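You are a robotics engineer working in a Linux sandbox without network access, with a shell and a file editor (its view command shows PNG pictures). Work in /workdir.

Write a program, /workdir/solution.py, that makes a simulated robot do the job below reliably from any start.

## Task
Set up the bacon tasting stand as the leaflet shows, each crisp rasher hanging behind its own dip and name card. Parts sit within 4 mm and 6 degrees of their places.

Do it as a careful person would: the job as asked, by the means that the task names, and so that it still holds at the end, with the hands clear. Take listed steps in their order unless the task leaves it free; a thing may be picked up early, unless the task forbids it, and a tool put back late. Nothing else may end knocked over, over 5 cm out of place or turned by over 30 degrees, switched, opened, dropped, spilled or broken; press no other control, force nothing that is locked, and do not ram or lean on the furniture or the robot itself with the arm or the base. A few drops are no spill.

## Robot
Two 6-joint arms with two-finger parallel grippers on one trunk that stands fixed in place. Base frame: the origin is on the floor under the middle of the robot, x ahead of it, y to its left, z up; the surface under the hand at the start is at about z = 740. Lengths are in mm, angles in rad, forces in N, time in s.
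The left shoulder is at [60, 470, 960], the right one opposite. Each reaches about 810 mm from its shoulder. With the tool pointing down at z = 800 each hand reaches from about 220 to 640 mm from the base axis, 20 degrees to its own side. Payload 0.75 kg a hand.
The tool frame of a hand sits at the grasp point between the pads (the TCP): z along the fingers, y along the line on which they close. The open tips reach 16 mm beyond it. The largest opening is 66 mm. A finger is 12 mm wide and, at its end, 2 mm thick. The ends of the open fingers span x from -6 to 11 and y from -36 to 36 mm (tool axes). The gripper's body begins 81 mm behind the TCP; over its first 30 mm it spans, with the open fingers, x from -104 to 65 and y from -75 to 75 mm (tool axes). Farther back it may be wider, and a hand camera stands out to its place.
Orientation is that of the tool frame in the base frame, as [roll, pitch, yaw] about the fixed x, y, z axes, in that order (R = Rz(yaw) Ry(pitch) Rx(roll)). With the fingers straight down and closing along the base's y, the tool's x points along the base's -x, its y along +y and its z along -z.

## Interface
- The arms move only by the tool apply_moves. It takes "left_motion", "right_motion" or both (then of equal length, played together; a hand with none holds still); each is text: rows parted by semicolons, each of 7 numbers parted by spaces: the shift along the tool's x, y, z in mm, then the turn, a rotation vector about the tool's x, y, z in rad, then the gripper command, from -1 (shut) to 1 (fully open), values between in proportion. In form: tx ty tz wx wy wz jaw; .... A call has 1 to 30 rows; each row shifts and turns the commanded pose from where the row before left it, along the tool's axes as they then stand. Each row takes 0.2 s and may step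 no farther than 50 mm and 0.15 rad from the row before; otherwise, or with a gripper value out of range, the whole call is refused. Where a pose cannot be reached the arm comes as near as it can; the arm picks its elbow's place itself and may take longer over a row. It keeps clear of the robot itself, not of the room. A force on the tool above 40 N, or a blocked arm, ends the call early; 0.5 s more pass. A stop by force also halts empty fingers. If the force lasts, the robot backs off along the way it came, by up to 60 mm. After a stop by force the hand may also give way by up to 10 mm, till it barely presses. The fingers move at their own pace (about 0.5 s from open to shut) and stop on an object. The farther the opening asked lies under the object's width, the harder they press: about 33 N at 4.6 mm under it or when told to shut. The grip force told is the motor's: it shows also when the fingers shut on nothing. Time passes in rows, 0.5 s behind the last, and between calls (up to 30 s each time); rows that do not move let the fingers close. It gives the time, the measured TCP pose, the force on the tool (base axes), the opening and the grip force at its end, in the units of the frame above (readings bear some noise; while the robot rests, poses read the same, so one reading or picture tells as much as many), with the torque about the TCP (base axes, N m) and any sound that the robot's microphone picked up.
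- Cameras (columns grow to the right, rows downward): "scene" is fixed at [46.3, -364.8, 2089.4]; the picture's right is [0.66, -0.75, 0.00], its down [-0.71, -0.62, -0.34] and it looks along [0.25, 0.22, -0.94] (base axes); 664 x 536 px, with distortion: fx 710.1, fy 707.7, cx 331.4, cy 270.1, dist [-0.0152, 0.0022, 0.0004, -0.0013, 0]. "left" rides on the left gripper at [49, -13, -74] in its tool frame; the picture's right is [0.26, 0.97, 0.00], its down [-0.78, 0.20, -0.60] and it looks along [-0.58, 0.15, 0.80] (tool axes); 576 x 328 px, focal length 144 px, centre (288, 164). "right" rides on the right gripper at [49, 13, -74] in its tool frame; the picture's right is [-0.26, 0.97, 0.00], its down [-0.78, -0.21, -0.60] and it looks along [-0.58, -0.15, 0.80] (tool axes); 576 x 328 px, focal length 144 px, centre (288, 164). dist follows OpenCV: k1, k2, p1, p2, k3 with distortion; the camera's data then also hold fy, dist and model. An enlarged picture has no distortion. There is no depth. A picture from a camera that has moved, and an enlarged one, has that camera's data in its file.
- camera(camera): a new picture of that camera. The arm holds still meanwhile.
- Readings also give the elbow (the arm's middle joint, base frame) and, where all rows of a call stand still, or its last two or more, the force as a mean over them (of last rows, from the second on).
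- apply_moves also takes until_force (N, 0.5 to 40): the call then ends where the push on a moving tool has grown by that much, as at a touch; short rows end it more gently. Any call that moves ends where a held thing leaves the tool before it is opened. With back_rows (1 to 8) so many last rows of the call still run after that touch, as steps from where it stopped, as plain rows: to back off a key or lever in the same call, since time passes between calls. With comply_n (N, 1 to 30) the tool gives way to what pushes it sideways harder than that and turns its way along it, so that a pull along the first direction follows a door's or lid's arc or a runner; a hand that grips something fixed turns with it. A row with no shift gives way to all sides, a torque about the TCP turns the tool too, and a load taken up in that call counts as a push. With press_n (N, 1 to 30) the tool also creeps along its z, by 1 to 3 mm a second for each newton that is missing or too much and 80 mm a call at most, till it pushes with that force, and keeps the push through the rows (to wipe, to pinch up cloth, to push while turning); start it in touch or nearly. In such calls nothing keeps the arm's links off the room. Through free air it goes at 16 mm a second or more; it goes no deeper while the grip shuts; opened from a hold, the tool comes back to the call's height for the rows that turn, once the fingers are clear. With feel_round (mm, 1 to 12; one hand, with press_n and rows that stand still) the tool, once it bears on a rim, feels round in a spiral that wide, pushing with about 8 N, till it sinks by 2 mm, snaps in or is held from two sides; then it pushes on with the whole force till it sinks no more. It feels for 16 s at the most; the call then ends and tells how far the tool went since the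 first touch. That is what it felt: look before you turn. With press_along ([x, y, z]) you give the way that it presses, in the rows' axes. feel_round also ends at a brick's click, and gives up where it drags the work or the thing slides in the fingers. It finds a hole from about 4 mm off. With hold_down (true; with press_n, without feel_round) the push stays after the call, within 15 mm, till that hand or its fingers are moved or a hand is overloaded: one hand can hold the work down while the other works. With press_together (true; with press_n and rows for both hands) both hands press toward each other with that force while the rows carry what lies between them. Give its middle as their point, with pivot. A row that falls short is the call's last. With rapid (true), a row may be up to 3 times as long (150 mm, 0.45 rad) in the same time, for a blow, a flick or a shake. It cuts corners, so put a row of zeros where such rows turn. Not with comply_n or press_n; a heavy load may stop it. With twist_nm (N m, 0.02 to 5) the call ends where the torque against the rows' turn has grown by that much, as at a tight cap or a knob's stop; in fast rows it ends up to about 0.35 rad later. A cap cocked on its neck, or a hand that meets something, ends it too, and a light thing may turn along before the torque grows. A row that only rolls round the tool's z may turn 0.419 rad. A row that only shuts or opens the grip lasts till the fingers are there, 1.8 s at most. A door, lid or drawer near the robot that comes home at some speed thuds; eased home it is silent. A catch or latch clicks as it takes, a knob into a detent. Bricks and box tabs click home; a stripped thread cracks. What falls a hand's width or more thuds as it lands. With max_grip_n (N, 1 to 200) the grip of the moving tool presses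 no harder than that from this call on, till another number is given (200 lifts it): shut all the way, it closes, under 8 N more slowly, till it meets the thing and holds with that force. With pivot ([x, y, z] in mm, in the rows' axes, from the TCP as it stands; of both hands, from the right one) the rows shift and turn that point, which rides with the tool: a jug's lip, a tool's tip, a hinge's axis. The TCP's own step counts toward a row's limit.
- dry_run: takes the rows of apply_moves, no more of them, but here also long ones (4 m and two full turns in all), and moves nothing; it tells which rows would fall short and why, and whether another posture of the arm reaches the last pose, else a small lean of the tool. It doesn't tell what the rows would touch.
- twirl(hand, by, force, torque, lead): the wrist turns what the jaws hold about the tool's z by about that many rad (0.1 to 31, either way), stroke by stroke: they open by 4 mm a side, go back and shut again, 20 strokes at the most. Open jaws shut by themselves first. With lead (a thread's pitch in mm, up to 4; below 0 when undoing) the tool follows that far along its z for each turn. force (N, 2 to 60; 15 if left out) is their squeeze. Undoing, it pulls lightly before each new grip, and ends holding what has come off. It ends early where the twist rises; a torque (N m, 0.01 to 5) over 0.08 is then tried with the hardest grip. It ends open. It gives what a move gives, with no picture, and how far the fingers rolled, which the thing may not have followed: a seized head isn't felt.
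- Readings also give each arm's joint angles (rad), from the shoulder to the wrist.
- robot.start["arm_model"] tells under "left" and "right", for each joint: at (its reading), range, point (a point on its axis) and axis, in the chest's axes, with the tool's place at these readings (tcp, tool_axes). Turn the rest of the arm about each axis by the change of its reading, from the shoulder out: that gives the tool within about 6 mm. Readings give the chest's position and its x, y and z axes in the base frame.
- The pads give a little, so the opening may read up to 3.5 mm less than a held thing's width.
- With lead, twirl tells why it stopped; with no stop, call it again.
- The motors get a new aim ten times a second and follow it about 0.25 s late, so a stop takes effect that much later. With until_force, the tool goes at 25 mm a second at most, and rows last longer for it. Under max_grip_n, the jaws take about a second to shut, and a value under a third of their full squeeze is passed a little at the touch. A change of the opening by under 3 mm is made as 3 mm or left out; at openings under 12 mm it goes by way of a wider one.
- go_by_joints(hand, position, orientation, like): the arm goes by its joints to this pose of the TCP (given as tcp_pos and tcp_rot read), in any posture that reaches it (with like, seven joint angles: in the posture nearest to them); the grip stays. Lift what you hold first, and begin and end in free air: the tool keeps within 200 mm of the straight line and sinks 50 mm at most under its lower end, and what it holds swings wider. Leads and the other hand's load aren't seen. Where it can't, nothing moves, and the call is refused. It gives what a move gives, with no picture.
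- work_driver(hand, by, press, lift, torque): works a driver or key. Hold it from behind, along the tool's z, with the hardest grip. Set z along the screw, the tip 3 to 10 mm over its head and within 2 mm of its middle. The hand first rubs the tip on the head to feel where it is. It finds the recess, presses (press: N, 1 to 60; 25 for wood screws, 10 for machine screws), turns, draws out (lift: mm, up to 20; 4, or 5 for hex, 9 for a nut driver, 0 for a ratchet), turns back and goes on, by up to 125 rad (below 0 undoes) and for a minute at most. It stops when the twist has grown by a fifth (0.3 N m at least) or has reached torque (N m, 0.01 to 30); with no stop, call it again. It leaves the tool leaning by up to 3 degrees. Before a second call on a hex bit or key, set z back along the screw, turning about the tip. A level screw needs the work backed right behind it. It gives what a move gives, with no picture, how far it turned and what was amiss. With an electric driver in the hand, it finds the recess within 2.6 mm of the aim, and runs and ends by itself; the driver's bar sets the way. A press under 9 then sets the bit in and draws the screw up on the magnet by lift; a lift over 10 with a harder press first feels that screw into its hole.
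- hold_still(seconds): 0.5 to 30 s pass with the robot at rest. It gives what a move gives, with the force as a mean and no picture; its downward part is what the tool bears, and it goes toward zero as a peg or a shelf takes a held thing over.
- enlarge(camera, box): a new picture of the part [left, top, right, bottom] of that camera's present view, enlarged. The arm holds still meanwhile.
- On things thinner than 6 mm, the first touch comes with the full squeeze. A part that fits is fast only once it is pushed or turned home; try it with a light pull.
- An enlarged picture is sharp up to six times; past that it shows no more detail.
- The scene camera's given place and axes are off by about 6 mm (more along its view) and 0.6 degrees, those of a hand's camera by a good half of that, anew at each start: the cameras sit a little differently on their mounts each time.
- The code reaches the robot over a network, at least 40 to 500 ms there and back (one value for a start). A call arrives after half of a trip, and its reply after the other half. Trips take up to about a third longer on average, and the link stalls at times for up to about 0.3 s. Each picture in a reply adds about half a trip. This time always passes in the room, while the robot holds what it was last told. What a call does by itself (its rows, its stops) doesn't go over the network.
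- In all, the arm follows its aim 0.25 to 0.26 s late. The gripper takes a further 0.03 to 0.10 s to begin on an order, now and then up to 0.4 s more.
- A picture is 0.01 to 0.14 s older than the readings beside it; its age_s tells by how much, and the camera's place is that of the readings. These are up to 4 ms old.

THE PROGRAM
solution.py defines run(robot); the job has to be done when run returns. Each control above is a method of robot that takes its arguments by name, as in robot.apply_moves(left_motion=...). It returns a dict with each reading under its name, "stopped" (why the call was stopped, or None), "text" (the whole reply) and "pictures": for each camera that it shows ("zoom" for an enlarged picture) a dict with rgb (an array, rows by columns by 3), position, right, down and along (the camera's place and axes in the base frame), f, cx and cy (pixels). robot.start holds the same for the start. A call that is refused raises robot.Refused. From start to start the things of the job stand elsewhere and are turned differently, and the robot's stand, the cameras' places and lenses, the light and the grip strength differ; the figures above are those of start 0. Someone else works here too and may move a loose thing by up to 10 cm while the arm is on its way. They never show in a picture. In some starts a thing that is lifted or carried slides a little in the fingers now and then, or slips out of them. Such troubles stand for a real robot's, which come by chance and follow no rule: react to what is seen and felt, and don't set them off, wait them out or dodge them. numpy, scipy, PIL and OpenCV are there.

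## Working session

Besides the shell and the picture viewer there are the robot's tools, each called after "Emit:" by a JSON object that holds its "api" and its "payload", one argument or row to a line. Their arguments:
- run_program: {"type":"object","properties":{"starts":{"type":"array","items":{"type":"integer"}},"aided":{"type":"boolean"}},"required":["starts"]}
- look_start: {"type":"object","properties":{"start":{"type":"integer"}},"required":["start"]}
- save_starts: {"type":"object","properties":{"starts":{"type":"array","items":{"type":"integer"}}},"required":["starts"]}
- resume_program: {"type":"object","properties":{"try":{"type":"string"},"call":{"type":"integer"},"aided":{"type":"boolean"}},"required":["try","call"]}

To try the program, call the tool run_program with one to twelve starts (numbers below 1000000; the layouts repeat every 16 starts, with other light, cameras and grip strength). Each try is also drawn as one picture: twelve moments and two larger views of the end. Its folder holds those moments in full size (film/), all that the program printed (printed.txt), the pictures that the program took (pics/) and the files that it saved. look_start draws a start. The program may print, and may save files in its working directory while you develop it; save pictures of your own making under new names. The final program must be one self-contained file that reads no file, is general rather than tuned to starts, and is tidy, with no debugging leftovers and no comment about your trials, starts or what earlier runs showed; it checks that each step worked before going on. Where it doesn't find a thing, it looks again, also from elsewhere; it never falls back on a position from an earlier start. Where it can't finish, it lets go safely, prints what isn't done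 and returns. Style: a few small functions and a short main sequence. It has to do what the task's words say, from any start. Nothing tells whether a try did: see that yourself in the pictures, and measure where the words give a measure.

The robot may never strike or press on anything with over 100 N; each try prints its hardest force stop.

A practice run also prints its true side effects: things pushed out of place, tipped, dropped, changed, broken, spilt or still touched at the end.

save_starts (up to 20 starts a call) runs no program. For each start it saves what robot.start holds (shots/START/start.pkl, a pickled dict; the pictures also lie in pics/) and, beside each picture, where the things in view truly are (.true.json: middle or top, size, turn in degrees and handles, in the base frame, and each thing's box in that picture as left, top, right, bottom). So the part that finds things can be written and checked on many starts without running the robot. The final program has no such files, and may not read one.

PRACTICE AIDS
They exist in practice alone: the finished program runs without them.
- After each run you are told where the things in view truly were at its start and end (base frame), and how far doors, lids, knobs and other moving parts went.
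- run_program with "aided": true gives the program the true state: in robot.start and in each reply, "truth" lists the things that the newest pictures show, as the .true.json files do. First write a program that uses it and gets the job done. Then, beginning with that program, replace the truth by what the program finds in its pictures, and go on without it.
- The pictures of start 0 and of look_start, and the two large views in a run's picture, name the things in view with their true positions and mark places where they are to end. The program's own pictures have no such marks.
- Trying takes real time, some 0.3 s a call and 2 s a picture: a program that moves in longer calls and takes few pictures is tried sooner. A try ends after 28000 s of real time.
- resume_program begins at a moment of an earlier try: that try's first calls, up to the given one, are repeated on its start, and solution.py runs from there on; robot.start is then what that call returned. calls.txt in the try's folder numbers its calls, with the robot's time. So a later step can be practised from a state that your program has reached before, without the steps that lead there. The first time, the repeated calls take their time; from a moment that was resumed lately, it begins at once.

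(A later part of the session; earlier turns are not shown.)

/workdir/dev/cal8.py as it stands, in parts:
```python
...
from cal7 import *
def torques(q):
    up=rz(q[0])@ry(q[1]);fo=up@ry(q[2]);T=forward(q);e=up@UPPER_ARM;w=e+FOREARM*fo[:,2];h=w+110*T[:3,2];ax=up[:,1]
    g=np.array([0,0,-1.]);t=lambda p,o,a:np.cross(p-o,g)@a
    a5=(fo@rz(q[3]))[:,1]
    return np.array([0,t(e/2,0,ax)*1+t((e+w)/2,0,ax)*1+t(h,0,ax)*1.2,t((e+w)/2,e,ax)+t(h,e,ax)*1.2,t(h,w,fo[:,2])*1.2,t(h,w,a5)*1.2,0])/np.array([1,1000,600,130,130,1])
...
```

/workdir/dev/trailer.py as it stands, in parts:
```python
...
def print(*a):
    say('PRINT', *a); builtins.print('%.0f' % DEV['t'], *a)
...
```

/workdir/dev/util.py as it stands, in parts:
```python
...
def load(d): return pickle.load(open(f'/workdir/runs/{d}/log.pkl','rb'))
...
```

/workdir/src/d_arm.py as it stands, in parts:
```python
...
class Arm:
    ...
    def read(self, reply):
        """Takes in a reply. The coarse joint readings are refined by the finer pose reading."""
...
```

View /workdir/tmp/a.png

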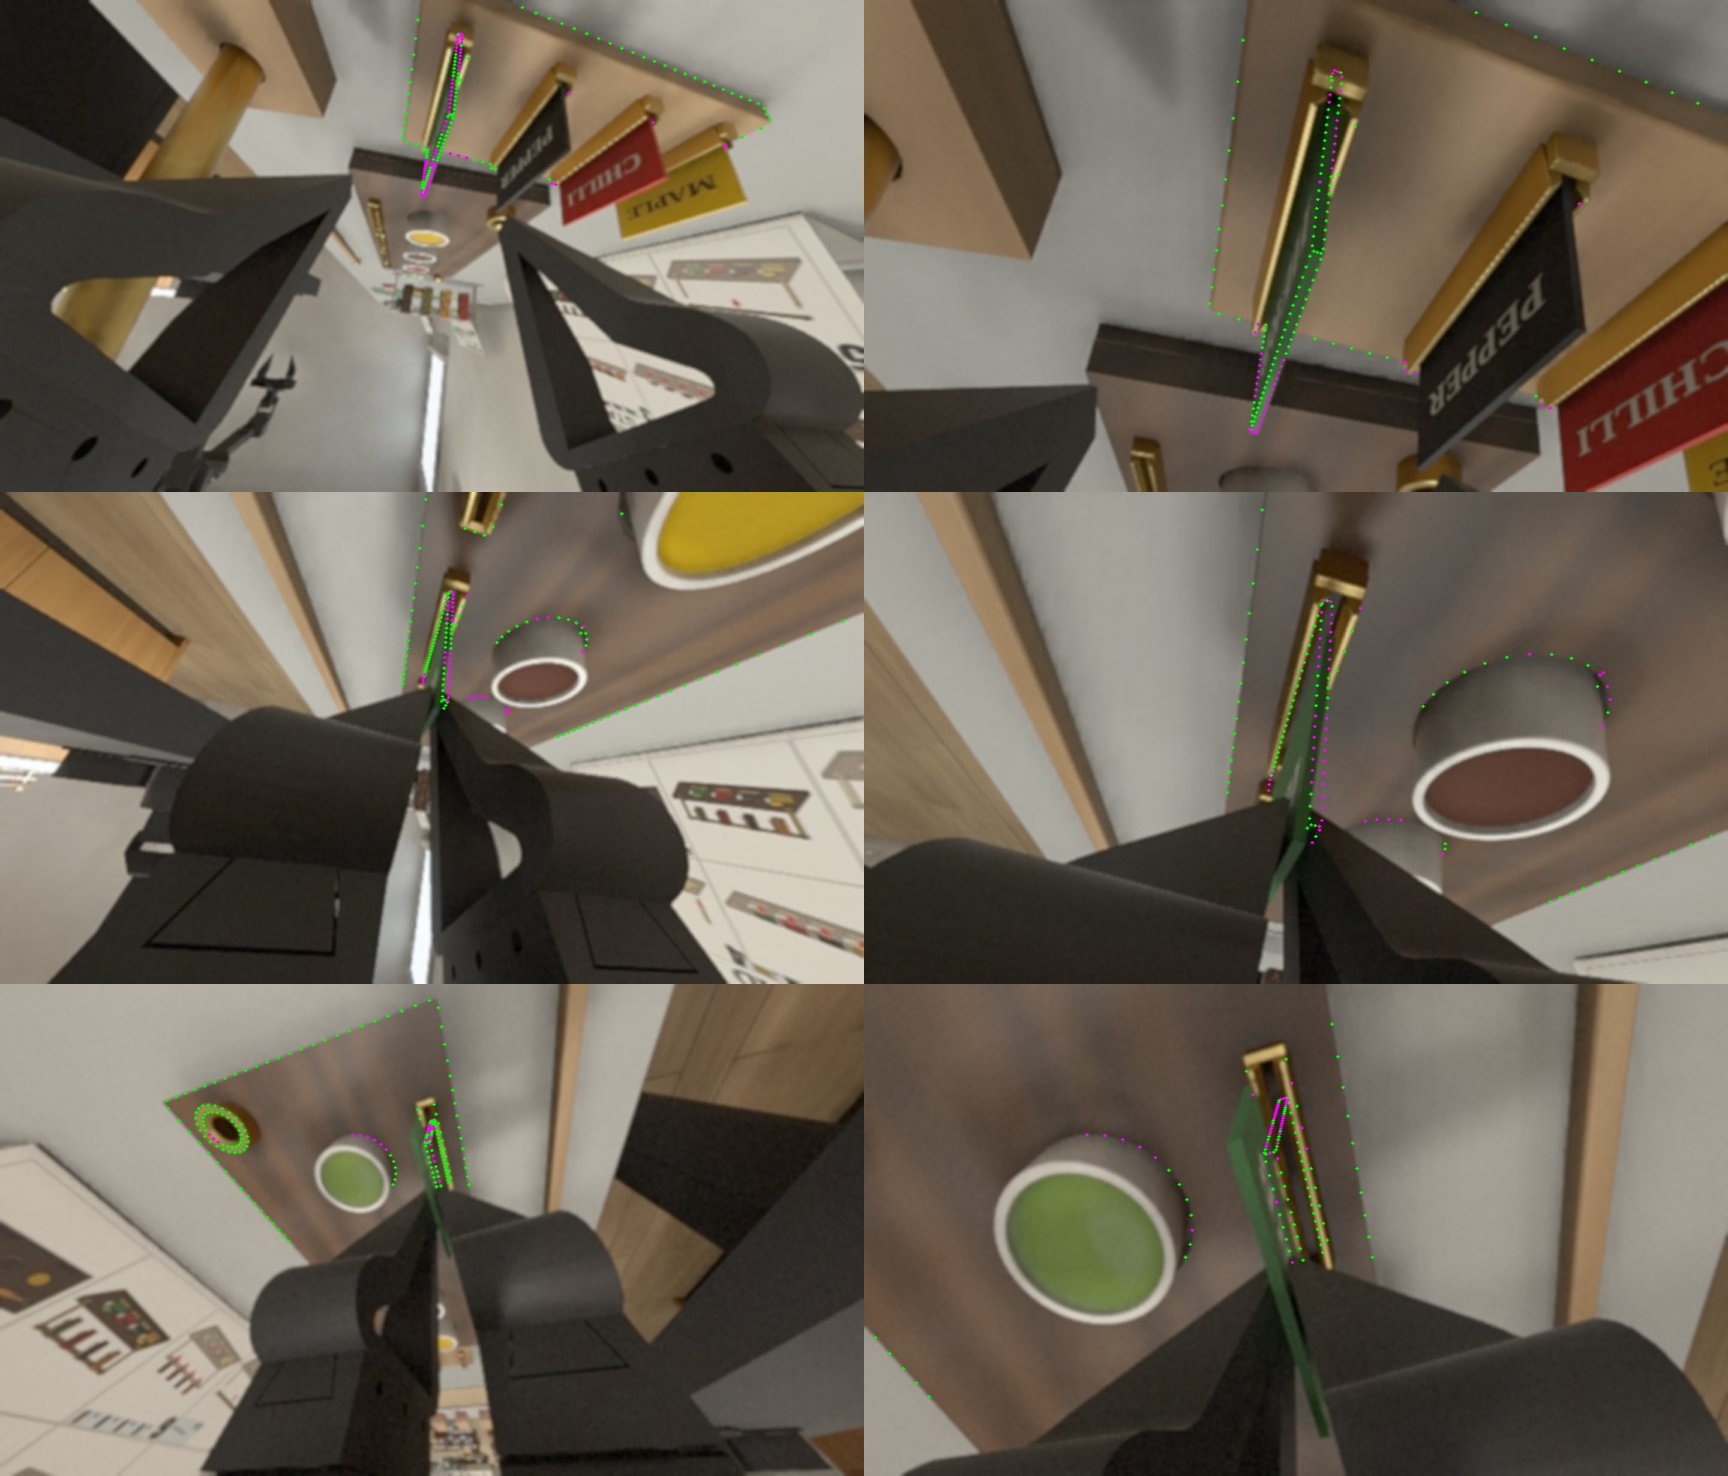

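View /workdir/tmp/b.png

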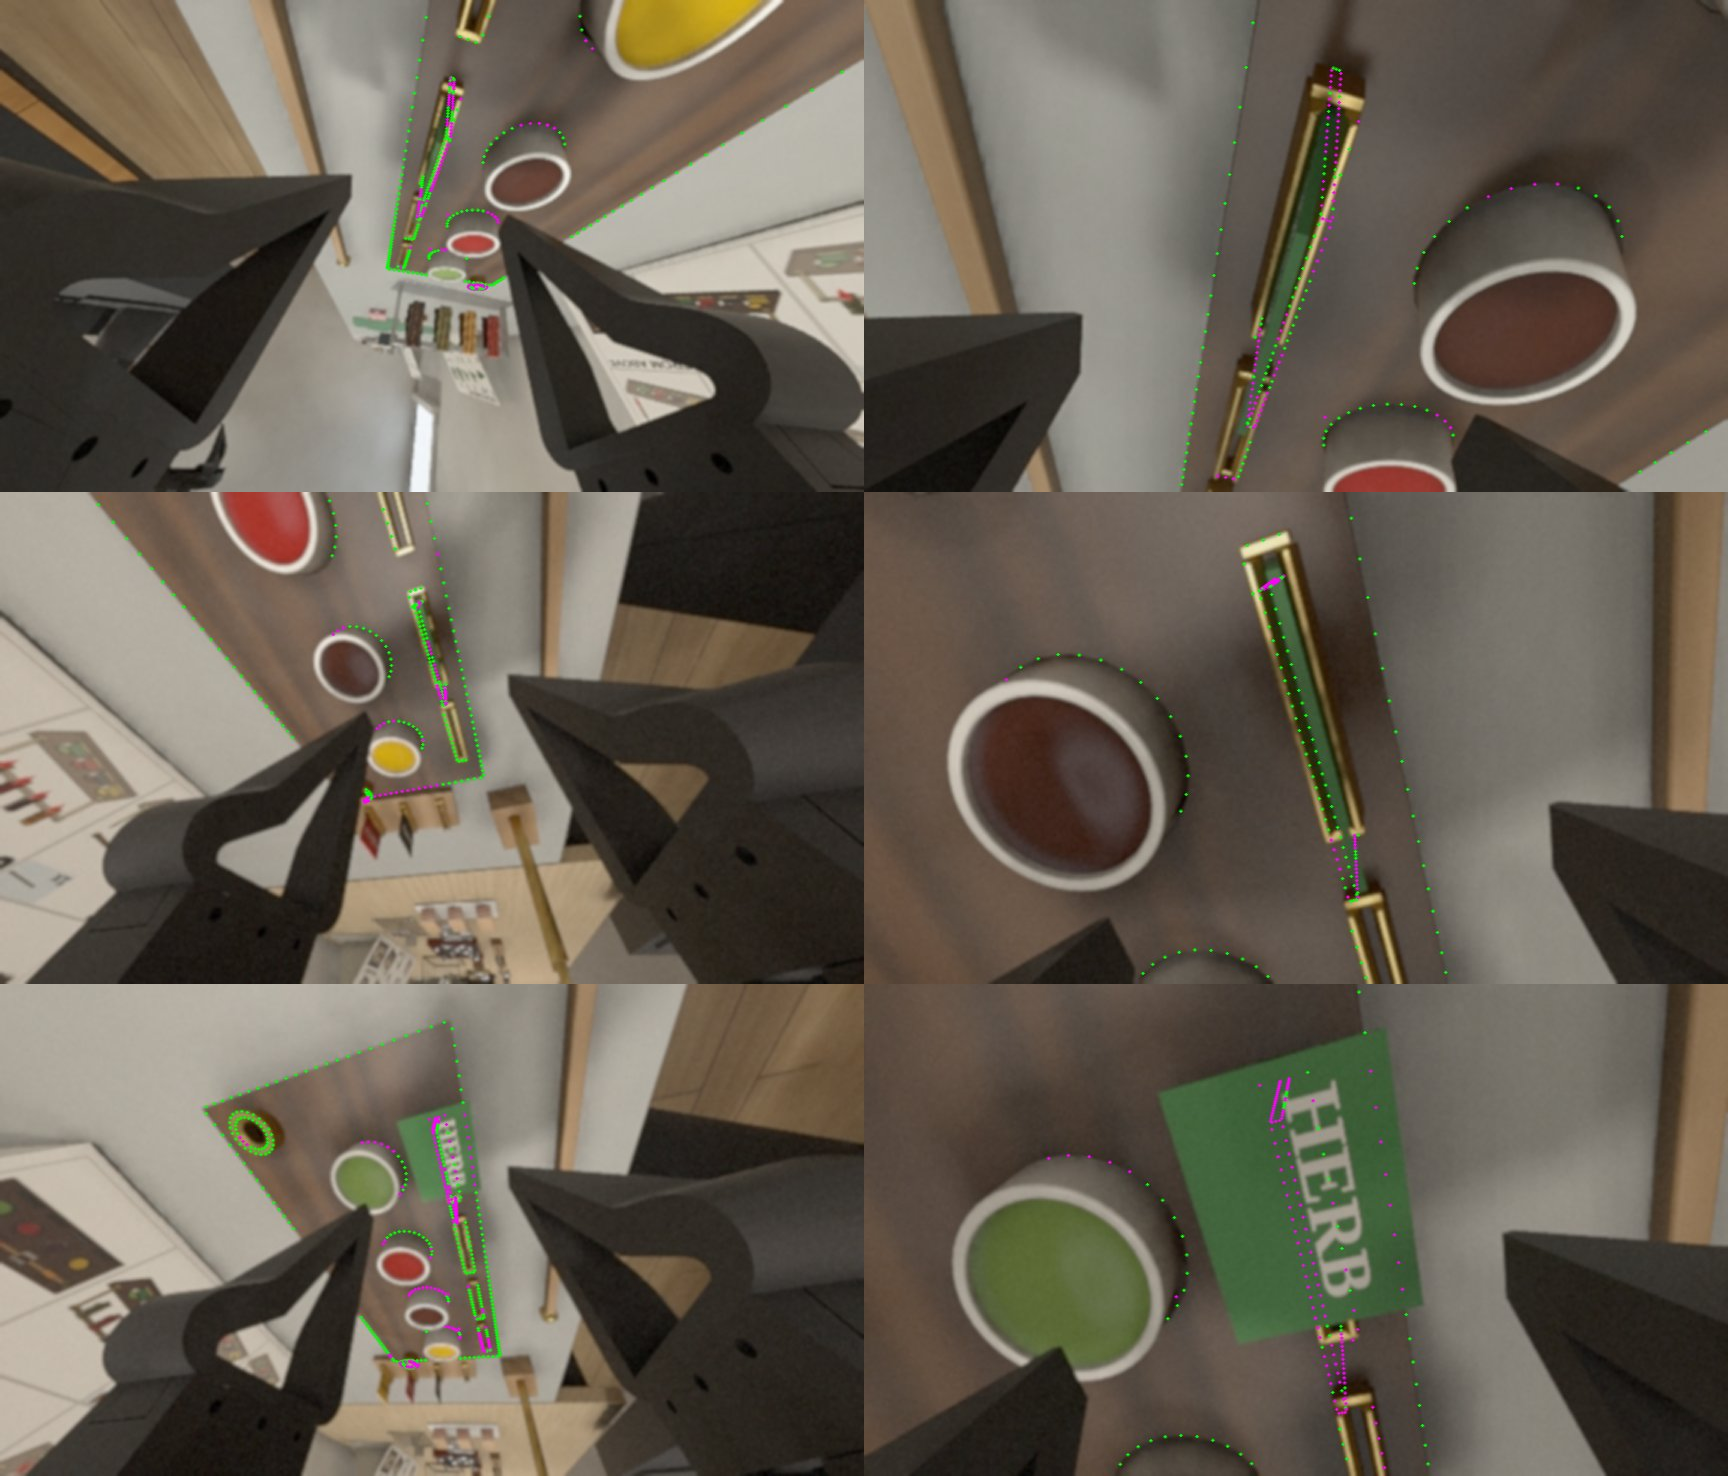

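```bash
cd /workdir/dev && cat > sv1.py <<'E'
from lib import *
import sys
np.set_printoptions(precision=1,suppress=True,linewidth=220)
d=pickle.load(open(f'../runs/{sys.argv[1]}/log.pkl','rb'))['servo']
for r in d[int(sys.argv[2]):int(sys.argv[3])]:
    print('%4.0f %s n%2d %s'%(r['t'],r['side'][0],r['n'],'L' if r['load']!='None' else ' '),'want',np.clip((r['want']-r['start'])*1e3,-99,99),'err',(r['q']-r['want'])*1e3,'trail',(r['aim']-r['q'])*1e3,'play',r['lag'][:,1]*1e3)
E
python sv1.py 020_start10 16 56; python sv1.py 020_start0 18 40
```

```text
 177 r n17   want [ 99.  99. -99. -99.  99.  99.] err [ -1.4   1.9  -0.6 -23.1   2.3  14. ] trail [ 2.   7.8  4.2 -0.  -8.4  0.4] play [ 1.2 16.   0.1  2.3  3.4  1.2]
 183 r n29   want [ 99. -99.  99. -99. -99.  99.] err [ 1.1 -5.6  6.6  3.6 -1.8  1.4] trail [ 0.8 13.5 -2.4 -7.8 -5.8  6.8] play [ 1.4 15.9  0.  -1.1  3.4  1.6]
 193 r n21   want [ 99. -99.  99.  99.  99. -99.] err [ -3.5 -11.4  -2.5  -8.4  -5.8   7.6] trail [ 4.4 -7.6  0.5  1.5 -0.6 -3.2] play [ 1.4 16.  -0.9 -0.9  3.4  1.4]
 202 r n37   want [-99.  -99.    2.9  99.   99.  -51. ] err [-2.6 27.6 10.5 11.3 -2.1 -3.6] trail [  4.  -35.8 -10.2 -14.    6.2   6.9] play [ 1.4 13.4 -0.8 -1.1  3.3  2.1]
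 213 l n52   want [-99.   99.  -99.  -63.8 -99.   99. ] err [-11.5  11.2 -31.8   5.4  13.5 -14.8] trail [  0.8  -6.4  21.5  11.5 -24.1   6.5] play [ 2.6 12.8 -0.2 -4.2  5.1  2.4]
 231 l n 1   want [ 14.3 -15.5  36.3  -8.9 -14.   18.4] err [-5.5 12.7 -8.7  5.  -2.  -7. ] trail [  8.4 -40.2  14.9   7.6 -18.2   8.5] play [ 1.3 10.9 -6.8 -3.5  6.6  3. ]
 233 l n 3   want [  5.5  41.   21.5  -9.1 -64.2  13.9] err [-1.3 -4.9 -6.   5.   6.5 -1.3] trail [  8.7  -2.6  19.5   5.3 -25.9   5.7] play [ 3.1 15.3 -3.6 -3.2  6.4  3.1]
 235 l n 2   want [ 1.3  4.9  6.  -5.  -6.5  1.3] err [-1.6 -0.3 -5.7  1.9  9.5 -0. ] trail [  9.8  -4.3  22.4   6.6 -30.9   4.9] play [ 3.3 16.2 -2.6 -3.   6.7  3.1]
 237 l n 1   want [ 1.6  0.3  5.7 -1.9 -9.5  0. ] err [-1.3 -0.3 -5.1  2.6  1.2 -0.8] trail [ 10.2 -20.4  24.2   5.5 -25.    2.6] play [ 3.5 16.3 -2.  -2.9  7.   3.1]
 238 l n 1   want [ 1.3  0.3  5.1 -2.6 -1.2  0.8] err [-0.1 -0.3 -3.7  2.3 -0.3  0.2] trail [  9.6 -20.4  24.6   5.1 -23.7   4.6] play [ 3.6 16.3 -1.6 -2.9  7.1  3.1]
 240 l n 1   want [ 0.1  0.3  3.7 -2.3  0.3 -0.2] err [ 0.2 -0.4  3.  -4.8 -0.8  1.6] trail [  5.8 -20.3  19.   11.7 -16.1   0. ] play [ 3.6 16.3 -1.5 -2.8  7.1  3.1]
 244 l n 5 L want [ -0.4 -45.  -12.7  10.2  52.4  -7.8] err [ 0.3  0.8 10.9 -1.5  3.   0.4] trail [  5.6 -37.8  13.3   3.6 -12.9  -1.9] play [ 3.6 16.3 -1.6 -2.9  7.1  3.1]
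 246 l n25 L want [-99.  -99.   99.  -33.3 -99.   46.1] err [  0.6  -4.6   5.4  26.3  -8.3 -15.4] trail [  1.8  -0.2  13.8 -18.3 -16.   20.1] play [ 3.6 16.4  1.  -2.5  6.4  3.2]
 253 l n 3 L want [ -2.8  25.8  -1.8 -26.4 -19.3  15.6] err [ 0.6 -2.8  2.7  8.3 -1.3  2.1] trail [  1.2   2.2   9.9 -19.1 -18.   12. ] play [ 3.6 16.6  0.8 -1.7  6.1  3.7]
 255 l n 1 L want [-0.6  2.8 -2.7 -8.3  1.3 -2.1] err [ 0.9 -2.6  3.   1.6  3.   0.2] trail [  0.5   3.5   7.7 -16.   -9.6   5.7] play [ 3.6 16.7  1.4 -1.6  6.1  3.7]
 257 l n 1 L want [-0.9  2.6 -3.  -1.6 -3.  -0.2] err [1.3 0.9 1.8 1.4 3.  0.1] trail [ -0.2   1.1   7.6 -16.3 -22.3   9.4] play [ 3.6 16.7  1.7 -1.5  5.6  3.7]
 258 l n 1 L want [-1.3 -0.9 -1.8 -1.4 -3.  -0.1] err [ 1.1 -3.6 -0.4 -2.5 -6.5  0.2] trail [ -0.6 -28.2   9.1 -12.8 -13.6   9.3] play [ 3.6 16.7  1.8 -1.5  5.8  3.7]
 260 l n 1 L want [-1.1  3.6  0.4  2.5  6.5 -0.2] err [ 0.9 -2.3  0.2 -0.1 -0.2 -1.8] trail [ -0.8   4.5  10.4 -17.7  -7.5  11.3] play [ 3.7 15.8  1.8 -1.6  5.5  3.7]
 262 l n 4 L want [ -0.9  22.3   1.6  -3.6 -21.4   6.3] err [ 1.1  3.9  0.8  7.3  1.1 -1.6] trail [ -1.3  -0.9  11.7 -22.  -19.8  14.8] play [ 3.7 16.   1.8 -1.5  5.5  3.7]
 264 l n 2 L want [ -1.1  12.5  -0.1 -10.4 -18.    5.4] err [ 1.4 -3.6  0.7 -2.4 -6.7  4. ] trail [ -1.6   6.5  10.  -12.3 -12.    9.2] play [ 3.7 16.   1.8 -1.5  5.5  3.7]
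 267 l n 3   want [ -1.3 -66.1  -9.4  16.7  84.2 -19.7] err [ 1.6 -1.   1.   2.3 -0.8  0.4] trail [ -1.8 -28.    7.8 -20.1  -6.8   5.4] play [ 3.7 16.   1.8 -1.5  5.5  3.7]
 270 l n62   want [ 99. -99.  99.  99.  99. -99.] err [ 13.2  -4.3  25.8 -37.9 -10.1  21.4] trail [ -6.7 -24.2 -13.7  19.2   2.7 -15.7] play [ 3.7 15.8  1.9 -1.8  5.6  3.7]
 286 r n57   want [ 99.   99.  -99.  -14.2 -99.   43.5] err [  7.7 -13.5 -10.8 -15.8  -0.2   3.7] trail [-1.9  9.1  1.6  9.2 -1.4  2.1] play [ 1.  14.4 -1.  -2.7  3.7  2.4]
 300 r n 2   want [-7.2 11.  19.4 19.6 -6.7 -5.2] err [ 1.8 -0.7 -2.2 -7.8  0.7  3.5] trail [-3.1  8.9  2.8  4.8 -2.2 -4.7] play [-0.1 16.8 -0.8 -4.4  3.7  2.3]
 302 r n 3   want [ -1.8  63.5  16.6   7.8 -77.9  -3.5] err [-0.2  2.4 -6.6 -4.6  7.7  2.6] trail [-2.6  6.2  8.3  6.5 -9.5 -5.8] play [ 0.5 16.9 -0.8 -3.   3.7  2.8]
 304 r n 1   want [ 0.2 -2.4  6.6  4.6 -7.7 -2.6] err [-0.5  1.2  3.2 -0.6 -6.3 -3.3] trail [ -1.7 -27.3   1.7   4.4   2.   -1. ] play [ 0.5 16.8 -0.7 -2.5  4.   3.1]
 308 r n 6 L want [  2.1 -53.4 -14.2   2.1  58.5   2.7] err [-3.  -1.1  2.4 -0.7  2.5  3.6] trail [  1.3 -26.    2.7   4.7   2.6  -1.1] play [ 0.5 17.2 -0.7 -2.4  3.8  2.9]
 311 r n14 L want [-99.   25.2 -71.1  -5.1  46.6 -10.9] err [ 4.6  4.  -2.9 14.4  1.4 -3.1] trail [-6.4  3.5  6.3 -5.5 -4.3  4.3] play [ 1.1 17.   0.2 -2.4  3.3  2.4]
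 315 r n 3 L want [ -6.2  12.3  23.   -9.  -43.   -3.7] err [ 0.   2.4 -7.2  6.3  5.8 -5.6] trail [-5.7  2.  12.9 -6.  -9.2  2.8] play [ 1.4 16.7  0.4 -0.5  3.4  2.7]
 317 r n 1 L want [-0.  -2.4  7.2 -6.3 -5.8  5.6] err [-0.1 -4.8  5.6  4.9 -6.6 -3.2] trail [ -4.1 -25.2   3.7  -7.1   1.4   6.8] play [ 1.4 16.6  0.7 -0.1  3.6  2.2]
 319 r n 1 L want [ 0.1  4.8 -5.6 -4.9  6.6  3.2] err [-0.8 -3.   5.6  2.   9.1  3.2] trail [-3.5  7.2  0.5 -5.7 -5.9  1.3] play [ 1.4 15.6  0.5  0.2  3.4  2.4]
 321 r n 1 L want [ 0.8  3.  -5.6 -2.  -9.1 -3.2] err [-1.2 -2.6  5.6  3.2 -0.9  1.4] trail [-1.7  8.  -3.2 -7.4 -3.8 -2. ] play [ 1.4 15.9  1.9  0.3  2.   2.2]
 322 r n 1 L want [ 1.2  2.6 -5.6 -3.2  0.9 -1.4] err [-1.   3.2  5.2  1.7  2.1 -1.9] trail [-1.   3.1 -5.3 -6.5 -2.6  0.9] play [ 1.6 16.1  2.7  0.4  2.   2.3]
 324 r n 3 L want [  1.   14.4  -1.1  -1.7 -23.8   2. ] err [-0.7  2.3 -0.3 -0.5  0.1 -2. ] trail [-0.9  2.9 -1.7 -4.7 -4.8  5.8] play [ 1.7 15.9  3.2  0.5  1.8  2.2]
 326 r n 2 L want [  0.7  12.3   2.7   0.5 -17.1   2. ] err [-1.1 -0.6 -2.7 -0.   5.5  3.7] trail [ -0.5   5.8   7.1  -4.8 -10.2   0.2] play [ 1.7 15.9  3.2  0.5  1.8  2.2]
 329 r n 4   want [  1.4 -62.7 -17.2  -1.6  87.4  -3.6] err [-2.1 -4.4  2.3  1.5  1.1 -0.4] trail [  0.5 -22.3  -4.3  -6.7  -2.2  -0.2] play [ 1.7 15.9  3.2  0.5  1.8  2.2]
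 333 r n48   want [-99.  -99.   99.    0.5  99.  -20. ] err [-12.7   8.2  16.7  11.5  -6.5 -12.5] trail [  8.5 -32.4 -13.1 -16.1   5.1  12. ] play [ 1.8 15.4  3.3  0.5  1.7  2.2]
 345 l n45   want [-99.   99.    3.4 -99.  -99.   99. ] err [-13.    1.2 -20.7  11.7  -5.9 -15.4] trail [ 1.8  5.6  9.3 -2.5 -7.4 17. ] play [ 2.6 15.7  0.6 -0.2  6.   4.7]
 356 l n 1   want [ 16.3  -7.9  25.6 -10.7   9.6  13.7] err [-7.3 -2.1 -0.4 -3.4  0.6  4.7] trail [ 11.3 -23.4   7.9   3.5   1.5   7.5] play [ 1.5 15.6  1.   0.5  5.7  5.7]
 358 l n 3   want [  7.3  68.9  -5.6 -78.8 -20.4  95.5] err [-1.6  1.7  5.1  0.4 -0.1 -0.2] trail [11.5  4.6  0.6  1.2 -9.4 10.4] play [ 3.7 15.2  1.   0.4  5.6  5.5]
 206 r n28   want [ 12.1 -99.   99.  -99.  -99.   99. ] err [-3.7 -6.5 -0.2  4.1  1.7 -3.7] trail [  3.2   7.3  13.3 -10.6 -12.1   5.2] play [ 1.4 18.2 10.7  1.   3.7  2. ]
 217 r n59   want [-99. -99.  99.  99.  99. -99.] err [-10.1   1.7  29.8   1.4 -15.8 -11.7] trail [  9.5 -31.7 -16.5 -11.   11.8  11.4] play [ 1.8 18.3 10.7  1.1  3.7  2.2]
 233 l n43   want [-99.  99. -99.  38. -99. -99.] err [ -5.1  -1.3 -30.9   7.1  11.3  -7.5] trail [ -2.8   2.9  18.2  -1.1 -15.4  -3.1] play [ 1.6 13.  -0.9 -3.   6.   4.8]
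 250 l n 1   want [-3.1 -8.1 32.1 -8.5 -1.1  0.7] err [ 1.9  0.3  5.3  4.4 -3.5  0. ] trail [ -4.9 -23.9  10.1   3.6  -8.6   3.3] play [ 0.8 13.2 -0.4 -3.9  7.3  4.5]
 252 l n 3   want [ -1.9  61.   10.6  -4.4 -73.7  -0. ] err [ 0.6 -2.  -5.8  6.6  7.3 -0.4] trail [ -4.7   4.8  18.4  -1.2 -17.9  -0.7] play [ 1.  13.3 -0.5 -3.1  7.1  4.5]
 255 l n 1   want [-0.6  2.   5.8 -6.6 -7.3  0.4] err [ 0.6 -0.   1.6 -0.7 -0.4  5.9] trail [ -5.    4.   13.7   3.4 -12.5  -7.1] play [ 1.  13.7 -0.4 -2.4  7.4  4.5]
 259 l n 5 L want [  0.7 -50.8 -14.1  -0.7  58.4  -2. ] err [-1.5  2.6 11.  -0.4  4.7  0.2] trail [ -1.1 -26.    4.5   3.3  -2.8  -5.9] play [ 1.  13.7 -0.4 -2.5  7.4  4.5]
 262 l n18 L want [-99.   99.  -99.   -5.1  99.  -99. ] err [-2.4  4.6 -3.2 12.5 11.5 -0. ] trail [ -2.1  -1.1  17.1  -9.5 -24.8   3.3] play [ 1.6 14.2  4.1 -2.5  6.4  4.5]
 267 l n 2 L want [-10.8   9.   15.   -0.4 -37.8 -13.1] err [ 5.5  4.9 -3.8  3.9  2.6  5.7] trail [ -7.8  -5.4  20.5 -10.8 -21.7 -11.4] play [ 1.4 14.   4.3 -2.1  6.9  4.5]
 270 l n 2 L want [-5.5 -4.9  3.8 -3.9 -2.6 -5.7] err [ 1.5  4.8  1.3  5.4 -1.4  0.2] trail [ -6.8 -35.6  17.4 -10.2 -18.7  -8.4] play [ 1.6 13.9  4.4 -2.1  7.   5.1]
 272 l n 1 L want [-1.5 -4.8 -1.3 -5.4  1.4 -0.2] err [ 1.   3.6  4.9  3.7 -2.1  0.2] trail [ -6.9 -37.4   4.5 -10.7  -3.6  -3.4] play [ 1.6 14.9  4.4 -2.   7.   5.1]
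 273 l n 1 L want [-1.  -3.6 -4.9 -3.7  2.1 -0.2] err [ 1.1  0.3  1.9  1.5 -5.1  0.3] trail [ -7.4 -35.7   4.1  -9.6   0.3  -3.6] play [ 1.6 15.3  5.7 -2.   7.3  5.1]
 275 l n 1 L want [-1.1 -0.3 -1.9 -1.5  5.1 -0.3] err [-0.   0.6 -4.2  3.6  4.  -1.4] trail [ -6.7 -20.7   9.3 -12.1  -7.2  -1.8] play [ 1.7 15.3  6.  -1.9  7.9  5.1]
 277 l n 4 L want [  0.   14.5  10.   -3.6 -24.8   1.3] err [-0.8 -8.1 -1.   1.6 -3.1 -1.9] trail [ -4.3   3.3  18.8 -10.9 -16.2   3.8] play [ 1.7 15.3  5.6 -1.9  7.5  5.1]
 279 l n 3 L want [  0.8 -22.4 -13.   -1.7  47.6   2.2] err [-1.2 -2.4  7.1  0.9 -5.5 -1.9] trail [ -2.3 -33.1  -0.4 -10.3   1.3   3.8] play [ 1.7 15.3  5.6 -1.9  7.5  5.1]
 281 l n 2 L want [  2.   19.9  -2.6  -5.5 -15.5   5.2] err [-2.6  1.5 -1.3 -1.6 -3.9  2. ] trail [  0.   -5.6   5.3  -7.9 -14.8   0.5] play [ 2.  15.2  6.  -1.9  7.9  5.3]
 284 l n 1 L want [ 2.6 -1.5  1.3  1.6  3.9 -2. ] err [-2.7  0.6 -1.5 -1.4  1.   2.1] trail [  1.4 -35.4  18.  -11.7  -3.6 -10.4] play [ 2.3 15.   6.  -1.9  7.6  5.1]
 286 l n 1 L want [ 2.7 -0.6  1.5  1.4 -1.  -2.1] err [-2.7  0.1 -0.2  3.6 -0.3 -6.6] trail [  2.5 -35.2  17.4 -15.9 -17.6  -2.3] play [ 2.6 15.   6.2 -1.6  7.5  5.3]
 287 l n 4 L want [  2.7  14.9   5.9  -3.6 -20.4   6.5] err [ -2.2   5.6 -19.5   1.2  18.8  -4.5] trail [  3.  -10.6  36.7 -10.6 -36.6   6.9] play [ 2.7 15.1  6.2 -2.1  7.5  4.9]
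 290 l n 3 L want [  2.2   7.   23.   -1.2 -34.8   4.5] err [-1.2  2.5 -8.9 -0.3  3.2 -4.7] trail [  2.1  -7.5  26.1  -9.1 -21.    7.1] play [ 2.7 15.1  6.2 -2.1  7.5  4.9]
 293 l n 3   want [  1.2 -53.2 -15.6  -2.   73.    4.5] err [ -1.8   3.7 -11.9   1.4   1.1  -2.8] trail [  2.7 -38.8  16.7 -10.8  -3.9   5.2] play [ 2.7 15.1  6.2 -2.1  7.5  4.9]
 297 l n57   want [ 99.  -99.   99.   -2.5  99.   99. ] err [  0.9 -20.2  34.9 -27.4 -13.3   5. ] trail [  0.8 -16.3 -14.3  17.6  10.3  -1.9] play [ 2.8 15.2  5.2 -2.   7.5  5.1]
```

```bash
cd /workdir/dev && cat plot.py dyn2.py | head -50; cat > sv2.py <<'E'
from lib import *
src=open('cal8.py').read();exec(src[src.index('def torques'):src.index('MODELS')])
np.set_printoptions(precision=1,suppress=True,linewidth=220)
for j in range(6):
  print('joint',j+1)
  for k in (0,5,1,10,8,3):
    d=pickle.load(open(f'../runs/020_start{k}/log.pkl','rb'))['servo'];msg=''
    for side in('left','right'):
        R=[r for r in d if r['side']==side and r['learn'] and r['n']<=8 and (r['q']-r['start'])[j]*r['way'][j]>.004]
        if len(R)<8:msg+='   few';continue
        y=np.array([(r['aim']-r['q'])[j] for r in R])*1e3;w=np.array([r['way'][j] for r in R]);g=np.array([torques(r['q'])[j] for r in R]);L=np.array([('cup' in r['load'])*1. for r in R])
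        out=''
        for A in([1+0*w,w],[1+0*w,w,g],[1+0*w,w,g,w*abs(g)]):
            A=np.array(A).T;r=least_squares(lambda c:np.r_[A@c-y,c*1e-3],np.zeros(A.shape[1]),loss='soft_l1',f_scale=2);out+=' %.1f'%(1.48*np.median(abs(r.fun[:len(y)])))
        msg+='  %s n%d res%s c %s'%(side[0],len(R),out,r.x)
    print('  ',k,msg)
E
python sv2.py
```

```text
from util import *
def plot(series,title='',w=420,h=260):
    im=np.full((h,w,3),255,np.uint8);A=np.concatenate([np.ravel(s) for s in series]);lo,hi=A.min()-1e-9,A.max()+1e-9
    cols=[(255,0,0),(0,0,255),(0,150,0),(200,120,0),(150,0,150),(0,150,150)]
    for s,c in zip(series,cols):
        P=np.stack([np.linspace(10,w-10,len(s)),h-10-(np.array(s)-lo)/(hi-lo)*(h-35)],1).astype(np.int32)
        cv2.polylines(im,[P],False,c,1,cv2.LINE_AA)
        for p in P:cv2.circle(im,tuple(p),2,c,-1)
    cv2.putText(im,'%s [%.1f..%.1f]'%(title,lo,hi),(5,15),0,.5,(0,0,0),1);return im
import fit0,glob
from fit0 import *
from kin0 import fk,ik
from PIL import Image,ImageDraw
run='../runs/010_start10';D=pickle.load(open(run+'/D.pkl','rb'))
def jac(q):
    T=fk('right',q);J=[]
    for j in range(6):
        U=fk('right',q+1e-6*np.eye(6)[j]);J.append(np.r_[(U[:3,3]-T[:3,3])/1000,rv(U[:3,:3]@T[:3,:3].T)]/1e-6)
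    return np.array(J).T
C=np.array([d[2] for d in D]);Qr=np.array([d[3] for d in D]);Q=[]
for d in D:
    q=d[3].copy();J=jac(q)[:3]*1000;e=d[4][:3,3]-fk('right',q)[:3,3];Q.append((q,e,J))
e0=np.mean([x[1] for x in Q],0);print('fk offset',e0,np.std([x[1] for x in Q],0))
Q=np.array([q+J.T@np.linalg.solve(J@J.T+.04e6*np.eye(3)*.1,e-e0) for q,e,J in Q])
tau=np.array([jac(q).T@d[5] for q,d in zip(Q,D)])
im=Image.new('RGB',(1500,1020),'white');dr=ImageDraw.Draw(im);t=np.array([d[1] for d in D])
for j in range(6):
    e=C[:,j]-Q[:,j];f=np.polyfit(np.diff(e),np.diff(tau[:,j]),1);print(j,'kp',f,'res Nm',np.std(np.diff(tau[:,j])-f[0]*np.diff(e)),np.std(tau[:,j]))
    oy=85+170*j;dr.line([0,oy,1500,oy],'grey')
    dr.line([(x*4.8,oy-y*4000) for x,y in enumerate(e)],'blue');dr.line([(x*4.8,oy+y/np.abs(tau[:,j]).max()*70) for x,y in enumerate(tau[:,j])],'red')
im.save('../tmp/a.png')
joint 1
   0   l n14 res 4.6 4.6 4.6 c [-5.4  2.   0.   0. ]   few
   5   l n10 res 1.8 1.8 1.8 c [-1.1  3.2  0.   0. ]   few
   1   l n18 res 3.8 3.8 3.8 c [5.6 4.5 0.  0. ]  r n8 res 1.0 1.0 1.0 c [0.7 2.4 0.  0. ]
   10   l n18 res 2.1 2.1 2.1 c [2.1 5.1 0.  0. ]   few
   8    few   few
   3   l n12 res 2.0 2.0 2.0 c [1.  5.3 0.  0. ]   few
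joint 2
   0   l n47 res 11.3 4.6 3.9 c [ 27.5   4.7 -40.4   8.5]  r n14 res 7.5 3.4 1.8 c [ 27.9  -1.6 -34.6  14.7]
   5   l n30 res 4.3 3.1 4.1 c [  6.3   2.5 -20.7  10.5]  r n23 res 5.0 2.4 2.6 c [ 10.5  11.6 -17.5   0.6]
   1   l n49 res 9.8 6.1 5.7 c [ 22.1   4.5 -25.5   9.6]  r n20 res 8.3 4.7 4.9 c [ 25.4   8.1 -28.7   4.8]
   10   l n50 res 5.9 2.8 3.0 c [ 35.7   3.4 -43.6   9.8]  r n19 res 4.2 3.1 3.1 c [ 16.4   5.5 -22.9   8.8]
   8   l n32 res 4.2 3.5 3.7 c [  7.7   4.7 -16.1   8.3]  r n16 res 3.1 1.1 1.1 c [ 39.5   1.7 -47.9  11.5]
   3   l n54 res 5.1 4.2 3.5 c [ 21.1   4.2 -32.7   8.9]  r n25 res 5.4 5.9 2.2 c [ 14.7   2.8 -18.8  10. ]
joint 3
   0   l n54 res 6.5 6.9 7.2 c [ 0.8 11.1 18.3 -7.3]  r n10 res 6.2 4.9 1.4 c [  18.5  143.7   -7.3 -164.6]
   5   l n26 res 7.3 5.9 7.6 c [-16.3  22.   23.2 -22.6]  r n15 res 6.2 4.3 4.3 c [-39.5  43.3  51.1 -44.5]
   1   l n40 res 8.7 10.2 10.7 c [-4.3  9.2  9.8 -4.2]  r n19 res 10.2 5.8 6.2 c [-73.7  41.8 103.5 -51. ]
   10   l n56 res 8.8 8.3 8.0 c [-34.6  19.8  57.9 -16.9]  r n18 res 6.1 4.2 4.1 c [-30.9  15.8  42.5 -13.4]
   8   l n18 res 9.9 8.2 3.7 c [ -8.6  42.2   7.2 -48.1]  r n15 res 6.3 6.4 5.0 c [ 88.4 -96.  -84.5 113.9]
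   3   l n61 res 5.6 4.3 4.4 c [-7.   8.1 25.1 -1. ]  r n18 res 3.3 3.2 2.6 c [  6.6  -1.9 -11.3  13.7]
joint 4
   0   l n42 res 6.0 6.3 5.6 c [-13.9  -4.  -20.6  11.3]  r n8 res 8.2 7.6 7.0 c [  -7.5    2.5 -115.4  552.3]
   5   l n26 res 5.5 5.5 4.8 c [ -3.6   3.7   4.  -15. ]  r n17 res 8.8 2.9 2.1 c [ 0.2  4.4 26.5 -7.4]
   1   l n56 res 11.8 12.0 11.9 c [  0.4   7.3 -17.2 -10.4]  r n10 res 5.1 4.3 4.2 c [ -1.5  -7.5  74.  126.6]
   10   l n44 res 8.8 7.4 7.1 c [-5.6  0.6 -8.7 -2.3]  r n13 res 7.1 6.3 5.2 c [ -3.    3.2 -54.8 -43.8]
   8   l n29 res 10.8 10.5 10.7 c [ 1.9  4.4  8.1 -6.5]  r n8 res 4.6 1.9 1.5 c [   6.7   17.  -248.1 -282.4]
   3   l n52 res 7.1 6.9 7.6 c [-7.5  2.3 -4.6  4.9]  r n18 res 7.1 5.8 5.9 c [  0.9   5.7 -19.1   2.2]
joint 5
   0   l n71 res 7.9 4.9 5.2 c [ -6.3   6.3 -19.2  -3.8]  r n12 res 9.0 9.4 8.5 c [ -5.9  12.5  32.1 -73. ]
   5   l n39 res 9.1 8.1 9.5 c [-3.2  3.6 -1.9 -3.2]  r n27 res 2.6 2.5 2.7 c [-4.8  3.6  1.4 -1.5]
   1   l n65 res 6.1 5.3 5.6 c [ -4.1   2.5 -11.8   2.7]  r n20 res 5.2 9.7 7.8 c [  -3.7    0.8 -160.   208. ]
   10   l n72 res 6.0 6.3 4.7 c [ -8.8   9.4 -16.9 -13.5]  r n23 res 4.2 4.1 4.9 c [-2.4  3.8  0.9  5.5]
   8   l n40 res 7.0 5.8 5.9 c [-1.1  6.8 -5.6  0.4]  r n22 res 2.4 2.6 2.1 c [-14.2   3.5   5.1  17.4]
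   3   l n82 res 6.4 4.8 4.9 c [ -6.4   5.2 -15.3  -3.9]  r n22 res 4.4 4.5 4.1 c [-5.1  7.5 -1.6 -7.4]
joint 6
   0   l n48 res 6.4 6.4 6.4 c [-0.3  4.1  0.   0. ]   few
   5   l n35 res 4.1 4.1 4.1 c [-0.9  3.6  0.   0. ]  r n15 res 7.8 7.8 7.8 c [8.  6.3 0.  0. ]
   1   l n67 res 7.2 7.2 7.2 c [4.2 2.9 0.  0. ]  r n10 res 1.8 1.8 1.8 c [3.8 0.9 0.  0. ]
   10   l n51 res 4.8 4.8 4.8 c [4.  3.1 0.  0. ]  r n15 res 3.0 3.0 3.0 c [2.5 2.5 0.  0. ]
   8   l n26 res 6.1 6.1 6.1 c [-5.6  2.5  0.   0. ]   few
   3   l n52 res 3.5 3.5 3.5 c [1.4 3.9 0.  0. ]  r n11 res 7.2 7.2 7.2 c [4.2 8.8 0.  0. ]
```

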